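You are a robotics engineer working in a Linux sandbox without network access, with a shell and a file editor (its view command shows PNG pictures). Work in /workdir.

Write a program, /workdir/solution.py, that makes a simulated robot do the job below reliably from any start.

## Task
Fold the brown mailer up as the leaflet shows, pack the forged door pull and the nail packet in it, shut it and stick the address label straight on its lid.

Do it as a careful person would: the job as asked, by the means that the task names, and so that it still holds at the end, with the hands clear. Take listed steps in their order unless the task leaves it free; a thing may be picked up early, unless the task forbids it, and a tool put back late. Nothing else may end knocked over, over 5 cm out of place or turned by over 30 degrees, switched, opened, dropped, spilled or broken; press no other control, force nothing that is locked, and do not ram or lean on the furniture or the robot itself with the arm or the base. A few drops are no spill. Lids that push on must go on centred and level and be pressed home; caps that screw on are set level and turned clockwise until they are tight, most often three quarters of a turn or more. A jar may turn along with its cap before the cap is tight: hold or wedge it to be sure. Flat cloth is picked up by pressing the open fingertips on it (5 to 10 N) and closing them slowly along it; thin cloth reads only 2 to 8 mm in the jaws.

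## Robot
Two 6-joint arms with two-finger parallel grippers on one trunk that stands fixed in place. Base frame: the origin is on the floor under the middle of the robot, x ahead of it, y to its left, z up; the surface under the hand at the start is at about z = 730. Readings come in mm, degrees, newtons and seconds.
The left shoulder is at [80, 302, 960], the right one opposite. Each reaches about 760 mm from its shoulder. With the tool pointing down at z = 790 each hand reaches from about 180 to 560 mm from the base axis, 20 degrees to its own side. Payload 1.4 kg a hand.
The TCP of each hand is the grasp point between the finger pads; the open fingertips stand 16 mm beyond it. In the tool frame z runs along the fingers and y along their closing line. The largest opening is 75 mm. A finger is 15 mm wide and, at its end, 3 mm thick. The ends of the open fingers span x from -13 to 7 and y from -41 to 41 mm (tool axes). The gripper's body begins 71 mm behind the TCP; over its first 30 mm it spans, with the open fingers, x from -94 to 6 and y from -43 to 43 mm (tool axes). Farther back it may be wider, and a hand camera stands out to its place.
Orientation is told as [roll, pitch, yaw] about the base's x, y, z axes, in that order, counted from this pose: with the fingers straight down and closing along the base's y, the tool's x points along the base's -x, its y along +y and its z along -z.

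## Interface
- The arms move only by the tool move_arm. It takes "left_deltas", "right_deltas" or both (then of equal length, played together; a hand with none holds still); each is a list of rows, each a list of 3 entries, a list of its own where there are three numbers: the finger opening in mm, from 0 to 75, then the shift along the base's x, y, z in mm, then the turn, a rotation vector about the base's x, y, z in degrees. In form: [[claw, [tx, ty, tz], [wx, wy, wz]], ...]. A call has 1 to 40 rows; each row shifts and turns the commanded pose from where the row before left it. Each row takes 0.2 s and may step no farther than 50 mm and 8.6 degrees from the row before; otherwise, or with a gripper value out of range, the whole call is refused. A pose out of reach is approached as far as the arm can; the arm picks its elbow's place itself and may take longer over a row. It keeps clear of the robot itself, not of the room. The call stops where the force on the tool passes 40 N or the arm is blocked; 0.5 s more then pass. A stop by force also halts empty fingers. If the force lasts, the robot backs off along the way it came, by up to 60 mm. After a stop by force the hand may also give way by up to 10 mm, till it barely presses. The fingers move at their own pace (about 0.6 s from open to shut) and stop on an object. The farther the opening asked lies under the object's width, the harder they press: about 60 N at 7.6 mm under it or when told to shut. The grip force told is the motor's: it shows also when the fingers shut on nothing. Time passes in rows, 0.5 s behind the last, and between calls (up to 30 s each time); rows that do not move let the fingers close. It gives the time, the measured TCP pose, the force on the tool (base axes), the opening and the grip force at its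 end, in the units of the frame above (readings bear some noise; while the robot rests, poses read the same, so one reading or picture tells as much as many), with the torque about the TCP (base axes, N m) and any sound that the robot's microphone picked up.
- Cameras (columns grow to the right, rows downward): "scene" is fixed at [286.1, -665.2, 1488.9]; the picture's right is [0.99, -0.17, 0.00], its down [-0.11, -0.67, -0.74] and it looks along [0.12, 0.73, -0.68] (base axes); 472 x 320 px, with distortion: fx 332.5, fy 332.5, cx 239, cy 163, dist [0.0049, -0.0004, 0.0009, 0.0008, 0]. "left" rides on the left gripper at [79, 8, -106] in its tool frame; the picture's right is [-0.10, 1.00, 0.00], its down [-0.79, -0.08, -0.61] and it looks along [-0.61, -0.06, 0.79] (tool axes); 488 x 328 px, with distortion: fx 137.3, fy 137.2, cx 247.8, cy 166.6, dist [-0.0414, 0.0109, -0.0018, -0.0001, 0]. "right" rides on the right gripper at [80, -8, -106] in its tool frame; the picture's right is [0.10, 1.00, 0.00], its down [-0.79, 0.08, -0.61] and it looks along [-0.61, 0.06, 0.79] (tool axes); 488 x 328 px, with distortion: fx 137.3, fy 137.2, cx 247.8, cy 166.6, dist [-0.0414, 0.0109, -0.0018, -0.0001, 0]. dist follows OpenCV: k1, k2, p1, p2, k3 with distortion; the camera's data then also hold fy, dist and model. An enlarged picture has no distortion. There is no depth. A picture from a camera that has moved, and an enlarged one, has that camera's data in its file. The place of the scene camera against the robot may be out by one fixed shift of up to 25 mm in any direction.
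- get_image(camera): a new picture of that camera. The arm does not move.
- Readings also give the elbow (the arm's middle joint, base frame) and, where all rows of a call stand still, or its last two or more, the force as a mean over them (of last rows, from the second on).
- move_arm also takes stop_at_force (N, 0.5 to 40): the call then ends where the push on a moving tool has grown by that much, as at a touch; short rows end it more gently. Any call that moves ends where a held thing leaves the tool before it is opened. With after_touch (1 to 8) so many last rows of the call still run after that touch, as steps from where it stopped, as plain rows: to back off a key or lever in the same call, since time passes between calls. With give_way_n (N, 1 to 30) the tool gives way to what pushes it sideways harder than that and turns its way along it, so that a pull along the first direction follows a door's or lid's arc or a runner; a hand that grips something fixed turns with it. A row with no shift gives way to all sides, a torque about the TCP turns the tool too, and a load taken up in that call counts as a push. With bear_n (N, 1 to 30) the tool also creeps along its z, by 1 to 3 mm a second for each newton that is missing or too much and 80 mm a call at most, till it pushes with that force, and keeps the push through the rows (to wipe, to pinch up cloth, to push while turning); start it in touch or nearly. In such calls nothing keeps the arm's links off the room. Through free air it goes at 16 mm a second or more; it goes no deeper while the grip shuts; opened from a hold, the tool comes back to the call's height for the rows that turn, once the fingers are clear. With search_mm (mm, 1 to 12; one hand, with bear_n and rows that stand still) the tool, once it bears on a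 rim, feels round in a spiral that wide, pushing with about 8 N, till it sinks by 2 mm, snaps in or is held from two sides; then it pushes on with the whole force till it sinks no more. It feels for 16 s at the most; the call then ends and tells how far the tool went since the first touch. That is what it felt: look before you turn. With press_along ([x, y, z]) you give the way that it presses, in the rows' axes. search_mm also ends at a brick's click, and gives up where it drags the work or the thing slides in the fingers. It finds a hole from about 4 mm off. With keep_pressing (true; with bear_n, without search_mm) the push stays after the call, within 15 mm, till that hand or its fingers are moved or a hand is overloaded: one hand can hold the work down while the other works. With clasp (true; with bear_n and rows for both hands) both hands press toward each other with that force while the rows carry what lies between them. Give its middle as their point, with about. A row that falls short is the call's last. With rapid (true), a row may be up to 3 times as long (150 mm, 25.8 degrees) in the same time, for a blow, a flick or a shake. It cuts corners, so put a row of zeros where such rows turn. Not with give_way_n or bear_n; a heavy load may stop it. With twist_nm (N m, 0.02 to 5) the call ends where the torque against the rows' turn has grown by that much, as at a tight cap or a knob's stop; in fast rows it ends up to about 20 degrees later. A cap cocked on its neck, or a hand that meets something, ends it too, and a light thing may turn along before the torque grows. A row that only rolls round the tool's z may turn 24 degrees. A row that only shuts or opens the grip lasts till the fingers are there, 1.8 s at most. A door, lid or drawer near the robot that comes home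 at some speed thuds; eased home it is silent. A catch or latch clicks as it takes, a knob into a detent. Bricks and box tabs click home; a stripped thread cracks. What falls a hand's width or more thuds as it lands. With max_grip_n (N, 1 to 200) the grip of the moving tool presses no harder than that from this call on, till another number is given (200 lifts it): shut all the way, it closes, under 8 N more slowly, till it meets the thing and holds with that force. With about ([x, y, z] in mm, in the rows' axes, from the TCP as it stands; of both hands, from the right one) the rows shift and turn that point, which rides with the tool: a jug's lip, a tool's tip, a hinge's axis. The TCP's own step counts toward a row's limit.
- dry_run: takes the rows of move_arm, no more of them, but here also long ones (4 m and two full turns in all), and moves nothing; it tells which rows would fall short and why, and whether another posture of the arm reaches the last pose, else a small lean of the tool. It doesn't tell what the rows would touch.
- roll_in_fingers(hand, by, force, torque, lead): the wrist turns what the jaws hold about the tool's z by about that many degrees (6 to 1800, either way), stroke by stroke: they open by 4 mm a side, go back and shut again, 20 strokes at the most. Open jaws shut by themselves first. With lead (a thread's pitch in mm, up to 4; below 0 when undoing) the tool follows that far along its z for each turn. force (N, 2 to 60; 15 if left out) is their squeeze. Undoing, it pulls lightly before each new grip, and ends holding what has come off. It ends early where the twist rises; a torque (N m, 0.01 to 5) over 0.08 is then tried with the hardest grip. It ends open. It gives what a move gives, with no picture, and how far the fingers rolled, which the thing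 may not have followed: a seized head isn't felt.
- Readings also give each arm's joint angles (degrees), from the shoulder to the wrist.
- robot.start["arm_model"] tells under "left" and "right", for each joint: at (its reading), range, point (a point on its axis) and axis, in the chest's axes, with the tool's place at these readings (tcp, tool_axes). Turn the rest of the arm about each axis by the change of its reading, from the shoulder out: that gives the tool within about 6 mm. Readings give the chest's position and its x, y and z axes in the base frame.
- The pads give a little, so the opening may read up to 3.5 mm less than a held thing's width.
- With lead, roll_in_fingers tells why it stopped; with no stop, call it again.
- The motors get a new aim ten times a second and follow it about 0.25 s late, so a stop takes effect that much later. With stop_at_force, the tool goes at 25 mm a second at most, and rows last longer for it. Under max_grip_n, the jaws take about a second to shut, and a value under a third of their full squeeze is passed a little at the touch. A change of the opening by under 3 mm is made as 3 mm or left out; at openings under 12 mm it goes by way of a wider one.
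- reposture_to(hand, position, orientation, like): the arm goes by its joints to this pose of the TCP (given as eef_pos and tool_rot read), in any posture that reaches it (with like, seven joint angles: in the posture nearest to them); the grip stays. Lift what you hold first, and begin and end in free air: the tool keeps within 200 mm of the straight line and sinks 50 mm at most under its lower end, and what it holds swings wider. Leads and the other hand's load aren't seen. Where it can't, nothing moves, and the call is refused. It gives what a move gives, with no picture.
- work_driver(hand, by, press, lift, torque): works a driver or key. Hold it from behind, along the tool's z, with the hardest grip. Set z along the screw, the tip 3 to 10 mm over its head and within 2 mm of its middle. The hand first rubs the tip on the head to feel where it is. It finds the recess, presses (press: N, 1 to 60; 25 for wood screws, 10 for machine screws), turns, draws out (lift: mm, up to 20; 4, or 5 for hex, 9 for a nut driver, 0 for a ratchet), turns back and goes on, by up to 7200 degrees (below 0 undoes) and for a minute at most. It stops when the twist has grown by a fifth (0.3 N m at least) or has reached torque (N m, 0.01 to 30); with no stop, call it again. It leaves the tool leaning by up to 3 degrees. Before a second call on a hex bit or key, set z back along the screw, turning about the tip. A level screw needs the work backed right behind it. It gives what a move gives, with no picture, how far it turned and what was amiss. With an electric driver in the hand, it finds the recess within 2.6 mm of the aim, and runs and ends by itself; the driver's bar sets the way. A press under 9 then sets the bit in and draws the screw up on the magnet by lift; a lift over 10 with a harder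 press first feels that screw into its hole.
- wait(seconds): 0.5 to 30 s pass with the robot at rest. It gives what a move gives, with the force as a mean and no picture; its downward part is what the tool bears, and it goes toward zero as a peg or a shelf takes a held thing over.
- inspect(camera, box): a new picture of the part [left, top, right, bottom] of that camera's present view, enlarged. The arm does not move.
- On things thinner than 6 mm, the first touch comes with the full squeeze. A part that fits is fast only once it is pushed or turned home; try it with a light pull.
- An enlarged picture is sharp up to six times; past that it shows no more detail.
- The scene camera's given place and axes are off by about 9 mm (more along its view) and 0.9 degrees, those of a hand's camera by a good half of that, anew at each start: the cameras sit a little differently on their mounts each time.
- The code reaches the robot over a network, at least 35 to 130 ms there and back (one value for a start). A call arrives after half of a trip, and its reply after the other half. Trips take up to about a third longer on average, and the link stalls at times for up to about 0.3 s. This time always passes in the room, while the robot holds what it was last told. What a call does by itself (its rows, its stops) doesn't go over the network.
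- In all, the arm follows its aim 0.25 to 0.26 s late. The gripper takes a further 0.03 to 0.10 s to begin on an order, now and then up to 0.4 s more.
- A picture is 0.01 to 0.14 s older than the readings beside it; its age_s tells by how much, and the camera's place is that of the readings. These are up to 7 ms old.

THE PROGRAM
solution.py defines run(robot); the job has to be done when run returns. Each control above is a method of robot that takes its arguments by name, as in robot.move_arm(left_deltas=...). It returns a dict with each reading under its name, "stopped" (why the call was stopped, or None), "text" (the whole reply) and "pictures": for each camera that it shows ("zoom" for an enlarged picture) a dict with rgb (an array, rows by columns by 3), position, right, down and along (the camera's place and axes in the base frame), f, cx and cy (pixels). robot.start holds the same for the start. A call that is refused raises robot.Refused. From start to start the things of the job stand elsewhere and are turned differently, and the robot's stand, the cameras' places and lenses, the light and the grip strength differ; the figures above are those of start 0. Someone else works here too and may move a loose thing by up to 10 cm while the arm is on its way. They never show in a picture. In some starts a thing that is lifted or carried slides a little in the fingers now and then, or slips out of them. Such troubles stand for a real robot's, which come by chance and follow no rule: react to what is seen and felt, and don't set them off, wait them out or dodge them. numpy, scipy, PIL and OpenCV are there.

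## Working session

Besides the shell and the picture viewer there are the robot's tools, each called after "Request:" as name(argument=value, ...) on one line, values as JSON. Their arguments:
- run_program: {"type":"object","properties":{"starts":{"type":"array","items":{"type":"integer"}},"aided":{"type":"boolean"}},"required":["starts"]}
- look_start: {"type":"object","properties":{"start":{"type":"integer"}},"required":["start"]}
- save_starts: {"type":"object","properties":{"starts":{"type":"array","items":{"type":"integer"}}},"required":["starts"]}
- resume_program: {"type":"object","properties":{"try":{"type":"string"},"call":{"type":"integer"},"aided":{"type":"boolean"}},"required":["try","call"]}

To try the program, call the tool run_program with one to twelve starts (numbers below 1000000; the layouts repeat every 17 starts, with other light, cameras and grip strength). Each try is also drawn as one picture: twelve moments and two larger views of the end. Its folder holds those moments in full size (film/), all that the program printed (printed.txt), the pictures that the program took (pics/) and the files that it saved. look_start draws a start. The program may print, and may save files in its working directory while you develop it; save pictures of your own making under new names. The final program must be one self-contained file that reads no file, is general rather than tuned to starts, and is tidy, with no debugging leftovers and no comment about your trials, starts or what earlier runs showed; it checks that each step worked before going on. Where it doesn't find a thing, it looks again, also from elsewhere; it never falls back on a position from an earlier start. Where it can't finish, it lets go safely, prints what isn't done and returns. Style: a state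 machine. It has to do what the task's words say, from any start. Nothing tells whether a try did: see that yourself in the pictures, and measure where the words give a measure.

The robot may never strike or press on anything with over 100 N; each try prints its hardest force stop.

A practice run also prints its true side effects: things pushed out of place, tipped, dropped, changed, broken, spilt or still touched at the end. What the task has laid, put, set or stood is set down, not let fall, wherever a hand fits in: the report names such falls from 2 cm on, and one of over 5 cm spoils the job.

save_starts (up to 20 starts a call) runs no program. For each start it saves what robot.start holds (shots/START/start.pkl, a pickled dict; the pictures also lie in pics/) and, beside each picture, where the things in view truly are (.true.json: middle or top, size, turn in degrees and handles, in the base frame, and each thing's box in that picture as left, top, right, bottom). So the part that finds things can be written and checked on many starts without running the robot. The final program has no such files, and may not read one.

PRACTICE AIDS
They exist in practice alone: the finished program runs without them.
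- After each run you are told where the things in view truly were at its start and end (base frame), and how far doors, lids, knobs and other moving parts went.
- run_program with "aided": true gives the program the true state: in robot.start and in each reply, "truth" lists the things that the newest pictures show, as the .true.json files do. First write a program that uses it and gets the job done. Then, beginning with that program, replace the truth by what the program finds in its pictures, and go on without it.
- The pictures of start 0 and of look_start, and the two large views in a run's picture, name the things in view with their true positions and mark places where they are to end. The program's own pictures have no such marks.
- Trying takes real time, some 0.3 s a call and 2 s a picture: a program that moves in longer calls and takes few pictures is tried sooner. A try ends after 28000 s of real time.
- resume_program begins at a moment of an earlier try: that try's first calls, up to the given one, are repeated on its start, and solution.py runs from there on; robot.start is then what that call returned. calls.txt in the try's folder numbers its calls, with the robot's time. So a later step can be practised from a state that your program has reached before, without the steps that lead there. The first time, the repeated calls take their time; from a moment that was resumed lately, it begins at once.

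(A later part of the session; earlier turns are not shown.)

```bash
cd /workdir; cat src/a_math.py src/b_arm.py src/c_rig.py src/d_mailer.py
```

```text
from collections import namedtuple

import cv2
import numpy as np
from scipy.spatial.transform import Rotation

TABLE = 730.0
HANDS = ('left', 'right')
OTHER = {'left': 'right', 'right': 'left'}
SIDE = {'left': 1, 'right': -1}
UP = np.array([0.0, 0.0, 1.0])
DOWN = np.diag([-1.0, 1.0, -1.0])


class Trouble(Exception):
    """A step did not go as it should."""


def vec(*values):
    return np.array(values, float)


def norm(v):
    return np.linalg.norm(v, axis=-1)


def unit(v):
    return v / np.maximum(norm(v), 1e-9)[..., None]


def sin(degrees):
    return np.sin(np.radians(degrees))


def cos(degrees):
    return np.cos(np.radians(degrees))


def wrap(degrees):
    return (degrees + 180.0) % 360.0 - 180.0


def azimuth(v):
    return np.degrees(np.arctan2(v[..., 1], v[..., 0]))


def turn(rotvec):
    """Rotation matrix of a rotation vector in degrees."""
    return cv2.Rodrigues(np.radians(np.asarray(rotvec, float)))[0]


def turn_of(R):
    """Rotation vector, in degrees, of a rotation matrix."""
    return Rotation.from_matrix(R).as_rotvec(degrees=True)


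def Rx(a):
    return turn([a, 0, 0])


def Ry(a):
    return turn([0, a, 0])


def Rz(a):
    return turn([0, 0, a])


# A pose for one hand: the tool point `tip` is to be at p with the tool's axes R, pushing with `push` newtons.
Goal = namedtuple('Goal', 'p R claw tip push')


class Place:
    """A frame on the table. With mirror = -1 its x axis is reversed, so one plan serves both sides."""

    def __init__(self, xy, yaw, mirror=1):
        self.xy, self.yaw, self.mirror = vec(*xy[:2]), wrap(yaw), mirror
        self.origin = vec(*self.xy, TABLE)
        self.axes = Rz(yaw) * [mirror, 1, 1]

    def mirrored(self, mirror):
        return Place(self.xy, self.yaw, mirror)

    def world(self, points):
        return np.asarray(points, float) @ self.axes.T + self.origin

    def local(self, points):
        return (np.asarray(points, float) - self.origin) @ self.axes

    def goal(self, at, lean=(0, 0), cam=0, claw=0, finger=(0, 0), push=(0, 0, 0)):
        """Fingertips at `at`, the wrist leaning toward +x and +y by `lean` degrees, the camera side toward
        the azimuth `cam`. With `finger`, the tip of the finger on that side is placed, not the middle."""
        R = self.axes @ Rx(-lean[1]) @ Ry(lean[0]) @ Rz(cam - 180) @ DOWN * [1, self.mirror, 1]
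        which = np.sign(np.round(R[:, 1] @ self.axes @ vec(*finger, 0), 6))
        return Goal(self.world(at), R, claw, vec(1, which * claw / 2, 16), self.axes @ vec(*push))


# ---------------------------------------------------------------- arms

JOINTS = [0, 1, 3, 4, 5, 6]
JOINT_STIFFNESS = vec(250, 300, 300, 30, 25, 9)
FLEX = vec(0.05, 0.05, 0.15, 0.35, 0.35, 0.35)
# Balls (x, y, z, radius) that cover the gripper, in the tool frame.
GRIPPER = vec((1, 0, 12, 4), (-5, 0, -6, 12), (-15, 0, -28, 20), (-30, 0, -52, 24), (-70, 0, -56, 18),
              (-8, 29, -84, 15), (-8, -29, -84, 15), (-80, 29, -84, 15), (-80, -29, -84, 15),
              (-44, 29, -84, 15), (-44, -29, -84, 15), (-43, 0, -115, 32), (35, 0, -125, 10), (86, 0, -122, 19))
ARM_RADII = vec(26, 33, 50, 34, 33)
RADII = np.r_[GRIPPER[:, 3], ARM_RADII]


class Arm:
    """Kinematics of one arm, and the map between its readings and where the tool truly is."""

    def __init__(self, start, hand):
        model = start['arm_model'][hand]
        chest, origin = np.array(start['chest axes']).T, np.array(start['chest position'])
        self.q0 = np.array(model['at'])[JOINTS]
        self.range = np.array(model['range'])[JOINTS]
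        self.points = np.array(model['point'])[JOINTS] @ chest.T + origin
        self.axes = unit(np.array(model['axis'])[JOINTS] @ chest.T)
        self.p0 = chest @ model['tcp'] + origin
        self.R0 = Rotation.from_matrix(chest @ np.array(model['tool_axes']).T).as_matrix()
        P, A = self.points, self.axes
        wrist = P[4] + A[4] * ((P[5] - P[4]) @ A[4])
        self.shoulder = P[0]
        self.sense = np.sign(A[0, 2])
        self.lengths = norm((P[1] - P[0])[:2]), norm(P[2] - P[1]), norm(P[3] - P[2]), norm(wrist - P[3])
        self.wrist = self.R0.T @ (wrist - self.p0)
        self.zero = np.zeros(6)
        self.zero = self.q0 - self.solve(self.p0, self.R0)[0]
        self.offset = np.zeros(6)
        self.sag = vec(0, 0, 0.3, 0.35, 0.15, 0)
        self.shift = np.zeros(3)
        self.yaw = 0.0

    def forward(self, q):
        """TCP, tool axes, joint axes and points on them."""
        R, t, axes, points = np.eye(3), np.zeros(3), [], []
        for axis, point, change in zip(self.axes, self.points, q - self.q0):
            axes.append(R @ axis)
            points.append(R @ point + t)
            step = turn(axis * change)
            t, R = t + R @ (point - step @ point), R @ step
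        return R @ self.p0 + t, R @ self.R0, np.array(axes), np.array(points)

    def solve(self, p, R):
        """Joint angles, room to the nearest limit (about degrees) and covering balls, for any batch of poses."""
        r0, l1, l2, l3 = self.lengths
        wrist = p + R @ self.wrist
        out = unit((wrist - self.shoulder) * [1, 1, 0])
        z = R[..., 2]
        side = np.arcsin(np.clip((z * np.cross(UP, out)).sum(-1), -1, 1))
        pitch = np.arctan2((z * out).sum(-1), z[..., 2]) % (2 * np.pi)
        s, c = np.sin(pitch)[..., None], np.cos(pitch)[..., None]
        knuckle, across = wrist - l3 * (s * out + c * UP), s * UP - c * out
        root = vec(*self.shoulder[:2], self.points[1, 2]) + r0 * out
        span = knuckle - root
        slack = l1 + l2 - norm(span)
        length = np.minimum(norm(span), l1 + l2 - 1e-6)
        bend = np.arccos(np.clip((length ** 2 - l1 ** 2 - l2 ** 2) / (2 * l1 * l2), -1, 1))
        lift = np.arctan2((span * out).sum(-1), span[..., 2]) - np.arcsin(np.minimum(l2 * np.sin(bend) / length, 1))
        roll = np.arctan2((R[..., 1] * across).sum(-1), -(R[..., 0] * across).sum(-1))
        q = np.degrees(np.stack([self.sense * np.radians(azimuth(out)), lift, bend, pitch - lift - bend,
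                                 -self.sense * side, self.sense * roll], -1)) + self.zero
        room = np.minimum(np.minimum(q - self.range[:, 0], self.range[:, 1] - q).min(-1), 0.7 * slack)
        back = unit(root + l1 * (np.sin(lift)[..., None] * out + np.cos(lift)[..., None] * UP) - knuckle)
        links = np.stack([knuckle + 130 * back, knuckle + 70 * back, knuckle - 9 * back, wrist, wrist + 70 * across], -2)
        balls = np.concatenate([p[..., None, :] + GRIPPER[:, :3] @ np.swapaxes(R, -1, -2), links], -2)
        return q, room, balls

    def loads(self, q):
        """TCP, tool axes, Jacobian (per degree) and gravity torques."""
        p, R, A, P = self.forward(q)
        masses = [(1, 1.3, (P[1] + P[2]) / 2), (2, 1.0, (P[2] + P[3]) / 2), (3, 0.45, P[4]), (4, 0.4, P[5]),
                  (5, 0.6, p + R @ [-43, 0, -90])]
        torque = np.zeros(6)
        for link, mass, centre in masses:
            torque[:link + 1] += (A * np.cross(centre - P, -9.81e-3 * mass * UP)).sum(1)[:link + 1]
        return p, R, np.vstack([np.radians(np.cross(A, p - P).T), A.T]), torque

    def truly(self, p, R, load=np.zeros(3)):
        """Where the tool is when it reads p, R and bears this load."""
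        _, _, jacobian, torque = self.loads(self.solve(p, R)[0])
        error = jacobian @ (self.offset + self.sag * torque + FLEX * (np.degrees(jacobian[:3].T) @ load) / 1000)
        swing = np.cross(np.radians(self.yaw) * UP, p - [400, 0, 0])
        return p + error[:3] + self.shift + swing, turn(error[3:] + self.yaw * UP) @ R

    def reading(self, goal):
        """The pose to command for a goal."""
        p, R = goal.p - goal.R @ goal.tip, goal.R
        a, B = p, R
        for _ in range(3):
            got, axes = self.truly(a, B)
            a, B = a + p - got, R @ axes.T @ B
        if goal.push.any():
            jacobian = self.loads(self.solve(a, B)[0])[2]
            lever = np.degrees(jacobian[:3].T) + np.cross(jacobian[3:].T, B @ goal.tip)
            give = jacobian @ np.degrees(lever @ goal.push / 1000 / JOINT_STIFFNESS)
            a, B = a + give[:3], turn(give[3:]) @ B
        return a, B


# ---------------------------------------------------------------- moving

class Rig:
    """Both arms, moved by goals."""

    def __init__(self, robot):
        self.robot, self.state = robot, robot.start
        self.arms = {h: Arm(robot.start, h) for h in HANDS}
        self.command = {h: self.read(h) for h in HANDS}
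        self.claw = {h: float(np.clip(round(self.width(h)), 0, 75)) for h in HANDS}
        self.goal = {}

    def read(self, hand):
        angles = Rotation.from_euler('xyz', self.state[hand + '_tool_rot'], degrees=True)
        return vec(*self.state[hand + '_eef_pos']), angles.as_matrix() @ DOWN

    def pose(self, hand, loaded=False):
        return self.arms[hand].truly(*self.read(hand), self.force(hand) * loaded)

    def tip(self, hand, loaded=False):
        p, R = self.pose(hand, loaded)
        return p + R @ self.goal[hand].tip

    def force(self, hand):
        return vec(*self.state[hand + '_wrist_force'])

    def width(self, hand):
        return self.state[hand + '_gripper_width']

    def rows(self, paths, speed, spin):
        """Cuts the paths, played together, into rows; gives the rows and the pose after each."""
        now = dict(self.command)
        rows, poses = {h: [] for h in paths}, {h: [] for h in paths}
        for i in range(max(map(len, paths.values()))):
            goals = {h: path[min(i, len(path) - 1)] for h, path in paths.items()}
            ends = {h: self.arms[h].reading(goal) for h, goal in goals.items()}
            steps = {h: (p - now[h][0], turn_of(R @ now[h][1].T)) for h, (p, R) in ends.items()}
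            count = int(max(max(norm(d) / speed, norm(w) / spin) for d, w in steps.values())) + 1
            for h, (d, w) in steps.items():
                for k in range(1, count + 1):
                    rows[h].append([float(goals[h].claw), (d / count).tolist(), (w / count).tolist()])
                    poses[h].append((now[h][0] + d * k / count, turn(w * k / count) @ now[h][1]))
                now[h] = ends[h]
        return rows, poses

    def move(self, paths, speed=30, spin=7, **options):
        """Plays a list of goals for each hand named; speed and spin are mm and degrees a row."""
        rows, poses = self.rows(paths, speed, spin)
        self.goal.update({h: path[-1] for h, path in paths.items()})
        for first in range(0, len(next(iter(rows.values()))), 40):
            part = slice(first, first + 40)
            self.state = self.robot.move_arm(**{h + '_deltas': rows[h][part] for h in paths}, **options)
            short = [f'{key} {self.state[key]}' for key in self.state if 'out of reach' in key]
            for h in paths:
                self.command[h], self.claw[h] = poses[h][part][-1], rows[h][part][-1][0]
            if self.state['stopped'] or short:
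                self.command.update({h: self.read(h) for h in paths})
                raise Trouble(self.state['stopped'] or short[0])

    def go(self, hand, *goals, **options):
        self.move({hand: list(goals)}, **options)

    def follow(self, paths, speed=6, limit=18, every=2, again=1):
        """Plays paths against a load: after every few goals, the aim is moved by what the tips still lack."""
        bias = {h: np.zeros(3) for h in paths}
        count = max(map(len, paths.values()))
        for first in [*range(0, count, every), *[count] * again]:
            part = {h: path[first:first + every] or path[-1:] for h, path in paths.items()}
            self.move({h: [g._replace(p=g.p + bias[h]) for g in goals] for h, goals in part.items()}, speed)
            for h, goals in part.items():
                total = bias[h] + 0.8 * (goals[-1].p - self.tip(h))
                bias[h] = total * min(1, limit / max(norm(total), 1e-6))

    def press(self, goals, force):
        """Lowers each hand from its goal till it bears with this force; gives how far each aim was lowered."""
        depth = {h: 0.0 for h in goals}
        for _ in range(10):
            self.move({h: [g._replace(p=g.p - depth[h] * UP)] for h, g in goals.items()}, speed=3)
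            light = [h for h in goals if self.force(h)[2] < force]
            if not light:
                return depth
            for h in light:
                depth[h] += np.clip((force + 4 - self.force(h)[2]) / 4, 1.5, 2.5)
        raise Trouble('no surface under the fingers')

    def grip(self, hand, claw):
        self.goal[hand] = self.goal[hand]._replace(claw=claw)
        self.claw[hand] = claw
        self.state = self.robot.move_arm(**{hand + '_deltas': [[float(claw), [0, 0, 0], [0, 0, 0]]] * 2})
        return self.width(hand)

    def wait(self, seconds):
        self.state = self.robot.wait(seconds=seconds)


# ---------------------------------------------------------------- the mailer

# In its own frame the blank lies flat, x along the long walls and y toward the lid.
# For each panel: the one it hangs on, the way it points, and how far out its hinge lies.
CARD = 2.6
HINGES = {'front': ('base', (0, -1), 54), 'back': ('base', (0, 1), 54),
          'lid': ('back', (0, 1), 105), 'tuck': ('lid', (0, 1), 209.5)}
for sign, mark in ((1, '+'), (-1, '-')):
    HINGES.update({name + mark: (parent, (sign, 0), distance) for name, parent, distance in (
        ('front ear', 'front', 85), ('back ear', 'back', 85), ('wing', 'lid', 77.3), ('outer', 'base', 88.2),
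        ('top', 'outer' + mark, 139.4), ('inner', 'top' + mark, 146))})


def folded(panel, points, angles):
    """Where points of a panel, given on the flat blank with z from the card's middle, lie at these hinge angles."""
    points = np.array(points, float)
    while panel != 'base':
        parent, way, distance = HINGES[panel]
        way = vec(*way, 0)
        points = (points - distance * way) @ turn(np.cross(way, UP) * angles.get(panel, 0)).T + distance * way
        panel = parent
    return points + CARD / 2 * UP


def both(half):
    return vec(*half, *[(-x, y) for x, y in half[::-1]])


PANELS = {'base': both([(88.2, -54), (88.2, 54)]),
          'front': both([(0, -94.3), (7.6, -97.4), (10.7, -105), (85, -105), (85, -54)]),
          'back': both([(85, 54), (85, 105)]),
          'lid': both([(77.3, 105), (77.3, 209.5)]),
          'tuck': both([(72.5, 209.5), (72.5, 233), (71, 241), (66.6, 247.4), (60, 251.8), (52.5, 253.3)])}
EAR = vec((85, 57.3), (131, 57.3), (134.7, 61), (134.7, 87), (110.5, 100.7), (85, 103))
for sign, mark in ((1, '+'), (-1, '-')):
    PANELS.update({name + mark: np.array(outline, float) * [sign, 1] for name, outline in (
        ('front ear', EAR * [1, -1]), ('back ear', EAR),
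        ('wing', [(77.3, 107.3), (85, 109), (97.5, 118), (108, 132), (118.7, 151), (118.7, 187.5), (77.3, 201.5)]),
        ('outer', [(88.2, -55.3), (139.4, -55.3), (139.4, 55.3), (88.2, 55.3)]),
        ('top', [(139.4, -51.3), (146, -51), (146, 51), (139.4, 51.3)]),
        ('inner', [(146, -51), (195, -48), (195, 48), (146, 51)]))})
```

```bash
cd /workdir; cat dev/x_job.py dev/h.py
```

```text
CAL={'left':([-.38,-1.21,.26,1.38,-.67,-.44],[0,.05,.21,.22,0,0],[9.5,.1,-.29,-4.7]),'right':([.16,-1.27,.43,-.29,.56,-2.98],[0,.04,.12,.36,.02,0],[2.6,1.8,.06,-4.2])}
def arc(hinge, sense, r, a, lift=0.0):
    """Point (across, z) at radius r on a panel raised by a degrees, `lift` off its outer face."""
    return hinge + sense * (r * cos(a) + lift * sin(a)), 1.3 + r * sin(a) - lift * cos(a)
def fits(rig, paths):
    """least room to the limits, least gap between the arms, least x"""
    n = max(map(len, paths.values())); B = {}; room = []
    for h, path in paths.items():
        path = list(path) + [path[-1]] * (n - len(path))
        q, r, B[h] = rig.arms[h].solve(np.array([g.p - g.R @ g.tip for g in path]), np.array([g.R for g in path])); room.append(r.min())
    gap = (norm(B['left'][:, :, None] - B['right'][:, None]) - RADII[:, None] - RADII).min() if len(B) == 2 else 99
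    return min(room), gap, min((b[..., 0] - RADII).min() for b in B.values())
class Job:
    FIRST = 'lay'
    def __init__(s, robot):
        s.rig = Rig(robot)
        s.cal()
        s.F, s.K, s.m = 'left', 'right', 1
    def cal(s):
        for h, (off, sag, b) in CAL.items():
            a = s.rig.arms[h]; a.offset, a.sag, a.shift, a.yaw = vec(*off), vec(*sag), vec(b[0], b[1], b[3]) + np.cross(np.radians(b[2]) * UP, [-15, -78, 0]), b[2]
    def step(s, state): s.cal(); return getattr(s, state)()
    def box(s, mirror=1, tag='look', hand=None, cam='scene'):
        say(s, tag, hand, Place((0, 0), 0, mirror), cam); m = s.rig.robot.truth['brown mailer']; return Place(m['centre'], m['yaw'], mirror)
    def angle(s, name): return s.rig.robot.truth[name]['now']
    def drag(s, to, points):
        rig = s.rig; B = s.box(); dyaw = wrap(to.yaw - B.yaw)
        def at(h, t, z, push=np.zeros(3)):
            p = Place(B.xy + t * (to.xy - B.xy), B.yaw + t * dyaw).world([*points[h], z]); home = Place(p, azimuth(rig.arms[h].shoulder - p))
            return home.goal((0, 0, z), lean=(4, 0))._replace(push=push)
        print(fits(rig, {h: [at(h, t, 0) for t in (0, .5, 1)] for h in HANDS}))
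        rig.move({h: [at(h, 0, 70), at(h, 0, 12)] for h in HANDS})
        n = int(max(norm(at(h, 1, 0).p - at(h, 0, 0).p) for h in HANDS) / 35) + 2
        rig.move({h: [at(h, 0, 2, -18 * UP)] for h in HANDS}, speed=4)
        say(s, 'pressed', HANDS)
        rig.move({h: [at(h, k / n, 2, -18 * UP + 10 * unit(at(h, k / n, 0).p - at(h, (k - 1) / n, 0).p)) for k in range(1, n + 2)] for h in HANDS}, speed=10)
        say(s, 'end', HANDS)
        rig.move({h: [at(h, 1 + 1 / n, 8), at(h, 1 + 1 / n, 70)] for h in HANDS})
    def lay(s):
        s.drag(Place((385, 50), -180), {'left': (-110, -80), 'right': (110, 80)})
        return 'front_lift'
    def front_lift(s):
        rig, F, K = s.rig, s.F, s.K; P = s.box(s.m)
        hold = lambda z, push=(0, 0, 0): P.goal((0, 5, z), lean=(0, -25), push=push)
        lift = lambda y, z, push=(0, 0, 0): P.goal((0, y, z), lean=(0, 10), claw=36, finger=(0, 1), push=push)
        rig.move({F: [hold(70), hold(9)], K: [lift(264, 70), lift(262, 9)]})
        rig.go(F, hold(3), hold(2, (0, 0, -20)), speed=5)
        d = rig.press({K: lift(260, 3)}, 6)[K] - 3; s.z0 = z0 = rig.tip(K)[2] - TABLE + .7; print('z0', z0, d, rig.force(K))
        rig.go(K, lift(253, -d, (0, -12, 0)), speed=4); say(s, 'push', HANDS, P)
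        def chain(u):
            a = np.cumsum([u, .73 * u, .2 * u]); L = vec(51, 104.5, 43.8)
            return lift(54 + L @ cos(a), 1.3 + L @ sin(a), (0, -11 * cos(a[2]), -11 * sin(a[2])))
        for U in ((3, 6, 9), (12, 16, 20), (24, 28), (32, 35)):
            rig.go(K, *[chain(u) for u in U], speed=8); say(s, f'u{U[-1]}', HANDS, P)
        rig.go(K, lift(190, 200), lift(240, 200), speed=20); say(s, 'rel', HANDS, P)
        return 'front_under'
    def front_under(s):
        rig, F, K = s.rig, s.F, s.K; P = s.box(s.m)
        tilt = lambda z, push=(0, 0, 0): P.goal((0, 170, z), lean=(0, 10), push=push)
        under = lambda y, z, lean=50: P.goal((24, y, z), lean=(0, -lean))
        rig.move({F: [P.goal((0, 0, 40), lean=(0, -25)), under(-130, 90), under(-130, 30)], K: [tilt(130), tilt(100), tilt(90)]})
        rig.go(K, tilt(3), tilt(3, (0, 0, -8)), speed=12); say(s, 'tilt', HANDS, P)
        rig.go(F, under(-115, 7), under(-78, 7), speed=10); say(s, 'under', HANDS, P)
        hold = lambda z, push=(0, 0, 0): P.goal((24, 15, z), lean=(0, 40), push=push)
        rig.go(K, tilt(50), hold(60), speed=20); say(s, 'free', HANDS, P)
        rig.go(K, hold(3), hold(2, (0, 0, -25)), speed=8); say(s, 'hold', HANDS, P)
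        return 'front_fold'
    def front_fold(s):
        rig, F, K = s.rig, s.F, s.K; X = 24; P = s.box(s.m, 'rel')
        if s.angle('front wall') < 10: raise Trouble('not up')
        lift = lambda y, z, lean=45: P.goal((X, y, z), lean=(0, -lean))
        rig.follow({F: [lift(*arc(-54, -1, 36, a, 4)) for a in (45, 60, 75)]}, again=0); say(s, '75', HANDS, P)
        rig.follow({F: [lift(*arc(-54, -1, 38, a, 4)) for a in (90, 105, 120, 132, 144)]}); say(s, '140', HANDS, P)
        rig.wait(8)
        rig.go(F, lift(*arc(-54, -1, 38, 110, 4)), lift(-75, 50), lift(-80, 85), speed=12)
        rig.go(K, P.goal((X, 20, 20), lean=(0, 40)), P.goal((X, 120, 170), lean=(0, 40)))
        return 'back_wall'
    def take_front(s, hand, P, x, lean, cam):
        g = lambda z, claw: P.goal((x + (z - 12) * np.tan(np.radians(lean)), -55.5 - z * 0.1, z), lean=(lean, -6), cam=cam, claw=claw)
        s.rig.go(hand, g(80, 44), g(60, 44)); s.rig.go(hand, g(12, 44), speed=12); print('grip', s.rig.grip(hand, 0))
    def back_wall(s):
        rig, F, K = s.rig, s.F, s.K; P = s.box(s.m, 'free')
        hold = lambda z, push=(0, 0, 0): P.goal((0, 0, z), lean=(0, -22), push=push)
        jaw = lambda y, z, lean: P.goal((0, y, z), lean=(0, lean), claw=50, finger=(0, 1))
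        rig.move({F: [hold(90), hold(9)], K: [jaw(268, 150, 35), jaw(266, 30, 35)]})
        rig.go(F, hold(3), hold(2, (0, 0, -28)), speed=5)
        rig.go(K, jaw(262, 7, 38), jaw(238, 6, 45), speed=10); say(s, 'under', HANDS, P)
        rig.goal[K] = rig.goal[K]._replace(tip=vec(1, 0, 16)); print(rig.grip(K, 0)); say(s, 'grip', HANDS, P)
        t = P.local(rig.tip(K)); ell = np.hypot(t[1] - 208, t[2] - 16); print('ell', ell)
        def chain(a, pull):
            e = max(45, a + 5)
            return P.goal((0, 54 + 153 * cos(a) + ell * cos(e), 1.3 + 153 * sin(a) + ell * sin(e)), lean=(0, 90 - e), push=(0, pull * cos(a), pull * sin(a)))
        for A in ((12, 20, 30), (40, 50, 60), (70, 80, 90)):
            rig.go(K, *[chain(a, 12) for a in A], speed=12); say(s, f'a{A[-1]}', HANDS, P)
        rig.wait(3)
        rig.go(K, chain(70, 0)); rig.grip(K, 50)
        rig.go(K, P.goal((0, 125, 215), lean=(0, 20), claw=50), P.goal((0, 230, 200), lean=(0, 35))); say(s, 'rel', HANDS, P)
        return 'back_fold'
    def back_fold(s):
        rig, F, K = s.rig, s.F, s.K; P = s.box(s.m, 'free')
        hold = lambda z, push=(0, 0, 0): P.goal((0, -12, z), lean=(0, -32), push=push)
        low = lambda y, z, lean: P.goal((0, y, z), lean=(0, lean))
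        rig.go(F, P.goal((0, 0, 12), lean=(0, -22)), hold(9), speed=10); rig.go(F, hold(3), hold(2, (0, 0, -22)), speed=5)
        rig.go(K, low(215, 80, 50), low(160, 25, 55), low(100, 14, 55), speed=20); say(s, '100', HANDS, P)
        pusher = lambda r, a, lean=55: P.goal((0, *arc(54, 1, r, a, 4)), lean=(0, lean))
        rig.follow({K: [pusher(36, a) for a in (40, 55, 70, 85)]}, again=0); say(s, '85', HANDS, P)
        rig.follow({K: [pusher(40, a, l) for a, l in ((100, 50), (112, 48), (124, 45), (134, 42), (144, 40), (152, 40))]}, again=2, limit=22); say(s, '140', HANDS, P)
        rig.wait(12); say(s, 'held', HANDS, P)
        rig.go(K, pusher(38, 110, 50), low(80, 35, 50), low(130, 35, 50), low(230, 60, 45), low(260, 200, 30), speed=15)
        rig.go(F, hold(20), P.goal((0, -30, 90), lean=(0, -25)), P.goal((0, -60, 140), lean=(0, -20))); say(s, 'done', F, P)
        return 'turn_box'
    def wall_grip(s, P, x, lean, cam, z=14, claw=0, up=0):
        return P.goal((x + (z - 14) * np.tan(np.radians(lean)), -55.5 - z * 0.12, z + up), lean=(lean, -7), cam=cam, claw=claw)
    def carry(s, hand, to, x, lean, cam):
        rig = s.rig; B = s.box(); dyaw = wrap(to.yaw - B.yaw)
        rig.go(hand, s.wall_grip(B, x, lean, cam, 90, 44), s.wall_grip(B, x, lean, cam, 62, 44)); rig.go(hand, s.wall_grip(B, x, lean, cam, 14, 44), speed=12); print('grip', rig.grip(hand, 0))
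        rig.go(hand, *[s.wall_grip(Place(B.xy + t * (to.xy - B.xy), B.yaw + t * dyaw), x, lean, cam, up=3 * (t < 1)) for t in (0, .25, .5, .75, .99, 1)], speed=15, spin=5)
        rig.grip(hand, 40); rig.go(hand, s.wall_grip(to, x, lean, cam, 90, 40)); say(s, 'carried')
    def park(s, hand):
        return Place((300, 300 * SIDE[hand]), 180).goal((0, 0, 220), claw=s.rig.claw[hand])
    def turn_box(s):
        s.carry('left', Place((385, 40), -125), 0, 10, 0)
        s.rig.go('left', s.park('left')); s.rig.go('right', s.park('right'))
        s.carry('right', Place((385, 40), -90), 0, 10, 0)
        s.W, s.H, s.m = 'left', 'right', -1
        return 'ears'
    def clamp(s, P, tip=0, z=14, claw=0, up=0, lean=-25, push=0):
        """H on the front wall, which leans out by `tip`"""
        return P.goal((-40 + (z - 14) * np.tan(np.radians(lean)), -54 - z * np.tan(np.radians(tip)), z + up), lean=(lean, -tip), cam=180, claw=claw, push=(0, 0, -push))
    def ears(s):
        rig, W, H = s.rig, s.W, s.H; P = s.box(s.m); t = 90 - s.angle('front wall')
        rig.go(H, s.clamp(P, t, 100, 44), s.clamp(P, t, 62, 44)); rig.go(H, s.clamp(P, t, 14, 44), speed=12); print('grip', rig.grip(H, 0))
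        rig.go(H, s.clamp(P, -1), s.clamp(P, -1, push=12), speed=5, spin=3); say(s, 'clamped', H, P)
        s.fold_ears()
        return 'side'
    def fold_ears(s):
        rig, W, H = s.rig, s.W, s.H; P = s.P = s.box(s.m)
        for e, wall in ((-1, 'front'), (1, 'back')):
            th = s.angle(wall + ' wall')
            pose = dict(lean=(40, -22), cam=-120) if e < 0 else dict(lean=(32, -20), cam=-150)
            def push(a, off=4):
                h = 14 if e < 0 else np.interp(a, (10, 60), (14, 10))
                return P.goal(folded(wall + ' ear+', (85 + 38, e * (54 + h), -off), {wall: th, wall + ' ear+': a}), **pose)
            out = lambda z: P.goal((155, e * 76, z), **pose)
            rig.go(W, out(110), out(25), push(-20))
            rig.follow({W: [push(a) for a in (5, 25, 45, 65, 85)]}, again=0, every=3); say(s, '85', HANDS, P)
            rig.follow({W: [push(a) for a in (100, 115, 130)]}, every=3); say(s, '128', HANDS, P)
            rig.wait(8)
            rig.go(W, push(100), push(75), push(55), P.goal((140, e * 25, 25), **pose), speed=12)
            rig.go(W, P.goal((165, e * 25, 110), **pose)); say(s, 'rel', HANDS, P)
    def nip(s, P, y, z, claw=0, push=0, roll=0):
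        return P.goal((85, y, z), lean=(roll, -28), cam=-90, claw=claw, push=(0, 0, -push))
    def side(s):
        rig, W, H = s.rig, s.W, s.H; P = s.box(s.m)
        rig.go(W, s.nip(P, -10, 100, 56), s.nip(P, 8, 60, 56)); rig.go(W, s.nip(P, 18, 24, 56), speed=12)
        rig.go(W, s.nip(P, 18, 24), max_grip_n=12); say(s, 'nip', HANDS, P)
        rig.go(W, s.nip(P, 10, 5), speed=4); say(s, 'down', HANDS, P)
        rig.grip(W, 14); rig.go(W, s.nip(P, 4, 16, 14), speed=6); say(s, 'free', HANDS, P)
        rig.grip(W, 0); rig.go(W, s.nip(P, 4, 5), speed=3); say(s, 'down', HANDS, P)
        rig.go(W, s.nip(P, 4, 6), max_grip_n=200)
        rig.go(H, s.clamp(P, -1), speed=5); rig.grip(H, 40); rig.go(H, s.clamp(P, 3, 90, 40)); say(s, 'held', HANDS, P)
        s.grip = 4, 6
        s.W, s.H, s.m = H, W, -s.m
        return 'ears2'
    def ears2(s):
        rig, W, H = s.rig, s.W, s.H; P = s.box(-s.m); s.Q = P
        rig.go(H, s.nip(P, *s.grip, push=8), speed=4)
        rig.go(W, P.goal((-150, -60, 130), lean=(-25, -10), cam=-120))
        s.fold_ears()
        return 'under'
    def under(s):
        rig, W, H, Q = s.rig, s.W, s.H, s.Q; P = s.box(s.m); y, z = s.grip
        fin = lambda x, z, lean, claw=0, toward=-12: P.goal((x, -15, z), lean=(lean, toward), cam=-90, claw=claw, finger=(-1, 0))
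        rig.go(W, fin(220, 120, 45), fin(220, 50, 45))
        rig.go(H, s.nip(Q, y, z + 8, roll=7), speed=6, spin=3); say(s, 'tilt', HANDS, P)
        rig.go(W, fin(205, 14, 50), fin(172, 12, 55), speed=10); say(s, 'under', HANDS, P)
        rig.go(H, s.nip(Q, y, z), s.nip(Q, y, z, push=10), speed=6, spin=3); say(s, 'hold', HANDS, P)
        return 'side_fold'
    def side_fold(s):
        rig, W, H = s.rig, s.W, s.H; P = s.box(s.m)
        fin = lambda x, z, lean, claw=0, toward=-24, y=-10: P.goal((x, y, z), lean=(lean, toward), cam=-90, claw=claw, finger=(-1, 0))
        rig.follow({W: [fin(*arc(88.2, 1, 84, a, 4), 50, toward=-15) for a in (20, 35, 50, 65, 78, 90)]}, again=0); say(s, '90', HANDS, P)
        over = lambda b, r=30: (86 - r * sin(b) + 4 * cos(b), 54 + r * cos(b) + 2 * sin(b))
        rig.go(W, fin(*over(0), 45, 54), speed=4)
        rig.follow({W: [fin(*over(b), lean, 54) for b, lean in ((20, 42), (40, 38), (60, 34), (80, 30))]}, again=0); say(s, 'b80', HANDS, P)
        rig.follow({W: [fin(*over(b), lean, 54) for b, lean in ((95, 24), (110, 18))]}, again=0); say(s, 'b110', HANDS, P)
        rig.go(W, fin(56, 34, 8, 54), fin(60, 18, 0, 50), speed=4); say(s, 'plunge', HANDS, P)
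        return 'seat'
    def seat(s):
        rig, W, H = s.rig, s.W, s.H; P = s.box(s.m)
        at = lambda z, claw: P.goal((85, -10, z), lean=(0, -24), cam=-90, claw=claw)
        rig.go(W, at(11, 32), speed=3); say(s, 'near', W, P)
        rig.go(W, at(12, 22), at(15, 0), speed=2, max_grip_n=25); rig.wait(1); say(s, 'shut', W, P)
        for z in (11, 7):
            rig.go(W, at(z, 0), speed=2); say(s, 'down', W, P)
        rig.go(W, at(11, 0), speed=2)
        rig.grip(W, 40); say(s, 'open', W, P)
        return 'second'


# ================= dev harness (not part of the final program) =================
import pickle, traceback, os
np.set_printoptions(precision=1, suppress=True, linewidth=200)
def plain(o):
    if isinstance(o, tuple) and hasattr(o, '_fields'): return ('@t', type(o).__name__, [plain(v) for v in o])
    if isinstance(o, dict): return {k: plain(v) for k, v in o.items() if k not in ('pictures', 'truth')}
    if isinstance(o, (list, tuple)): return type(o)(plain(v) for v in o)
    if isinstance(o, Spy): return ('@r',)
    if type(o).__name__ in globals() and hasattr(o, '__dict__') and not isinstance(o, type):
        if type(o).__name__ == 'Rig' and plain.rig: return ('@rig',)
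        if type(o).__name__ == 'Rig': plain.rig = True
        return ('@o', type(o).__name__, plain(o.__dict__))
    return o
def fancy(o, robot):
    if isinstance(o, tuple) and o and isinstance(o[0], str) and o[0].startswith('@'):
        if o[0] == '@r': return robot
        if o[0] == '@rig': return fancy.rig
        if o[0] == '@t': return globals()[o[1]](*[fancy(v, robot) for v in o[2]])
        x = object.__new__(globals()[o[1]])
        if o[1] == 'Rig': fancy.rig = x
        x.__dict__.update(fancy(o[2], robot)); return x
    if isinstance(o, dict): return {k: fancy(v, robot) for k, v in o.items()}
    if isinstance(o, (list, tuple)): return type(o)(fancy(v, robot) for v in o)
    return o
class Spy:
    def __init__(s, robot):
        s.r = robot; s.start = robot.start; s.Refused = robot.Refused; s.n = 0; s.truth = {}; s.log = []; s.last = robot.start; s.tag = ''; s.note(robot.start)
    def note(s, r):
        for t in r.get('truth', []): s.truth[t['name'].replace('brown mailer ', '')] = t
    def __getattr__(s, name):
        f = getattr(s.r, name)
        def call(**k):
            s.n += 1; r = f(**k)
            if r.get('pictures'):
                s.note(r); s.log.append(dict(n=s.n, tag=s.tag, cam=k.get('camera'), pic=list(r['pictures'].values())[0], truth=r.get('truth'), all=dict(s.truth), state={a: b for a, b in s.last.items() if a not in ('pictures', 'truth', 'text', 'arm_model')}))
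            elif 't' in r: s.last = r
            for a in r:
                if 'sound' in a or 'heard' in a or 'microphone' in a: print('   ~', s.n, a, r[a])
            return r
        return call
def say(job, tag, hand=None, place=None, cam='scene', half=200):
    spy = job.rig.robot; spy.tag = tag; o = ''
    if cam == 'scene':
        p = spy.scene; X = vec(*spy.truth['brown mailer']['centre']) + [0, 0, 50] - p['position']; z = X @ p['along']
        w = p['f'] * half / z; H, W = p['rgb'].shape[:2]; h = w * H / W
        u = np.clip(p['cx'] + p['f'] * (X @ p['right']) / z, w, W - w); v = np.clip(p['cy'] + p['f'] * (X @ p['down']) / z, h, H - h)
        spy.inspect(camera='scene', box=[int(u - w), int(v - h), int(u + w), int(v + h)])
    elif cam: spy.get_image(camera=cam)
    m = spy.truth['brown mailer']; P = Place(m['centre'], m['yaw'], place.mirror if place else 1)
    for h in ([hand] if isinstance(hand, str) else hand or []): o += f" {h[0]}{P.local(job.rig.tip(h))}{np.round(P.local(job.rig.tip(h, True))).astype(int)} F{np.round(job.rig.force(h) @ P.axes).astype(int)} g{job.rig.width(h)}"
    print(f"#{spy.n} {spy.last['t']:.0f}s {tag}{o} |", ' '.join(f"{''.join(w[0] for w in n.split())}{t['now']:.0f}" for n, t in spy.truth.items() if 'now' in t and abs(t['now']) > 2.5), [int(c) for c in m['centre']], int(m['yaw']), m['tilt'] or '')
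def run(robot):
    spy = Spy(robot)
    try:
        if RESUME:
            ck = pickle.load(open(f'/workdir/runs/{RESUME[0]}/ck_{RESUME[1]}.pkl', 'rb')); job = fancy(ck['job'], spy); state = ck['state']
            spy.n, spy.scene, spy.truth = ck['n'], ck['scene'], ck['truth']; spy.last = job.rig.state
            for f in os.listdir(f'/workdir/runs/{RESUME[0]}'):
                if f.startswith('ck_') and pickle.load(open(f'/workdir/runs/{RESUME[0]}/{f}', 'rb'))['n'] <= spy.n: open(f, 'wb').write(open(f'/workdir/runs/{RESUME[0]}/{f}', 'rb').read())
        else:
            spy.scene = robot.start['pictures']['scene']; job = Job(spy); state = job.FIRST
        while state and state != STOP:
            plain.rig = False; pickle.dump(dict(job=plain(job), state=state, n=spy.n, scene=spy.scene, truth=spy.truth), open(f'ck_{spy.n}.pkl', 'wb'))
            print(f'== {state} @{spy.n}'); spy.tag = state; state = job.step(state)
        plain.rig = False; pickle.dump(dict(job=plain(job), state=state, n=spy.n, scene=spy.scene, truth=spy.truth), open(f'ck_{spy.n}.pkl', 'wb')); print(f'== {state} @{spy.n}')
    except Exception as e:
        print(''.join(traceback.format_exception(e)[-4:]) if not isinstance(e, Trouble) else f'TROUBLE #{spy.n} {e} line {[f.lineno for f in traceback.extract_tb(e.__traceback__)]}')
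        if isinstance(e, Trouble): say(job, 'end', list(job.rig.goal), Place((0, 0), 0, getattr(job, 'm', 1)))
    finally:
        pickle.dump(spy.log, open('log.pkl', 'wb'))
```

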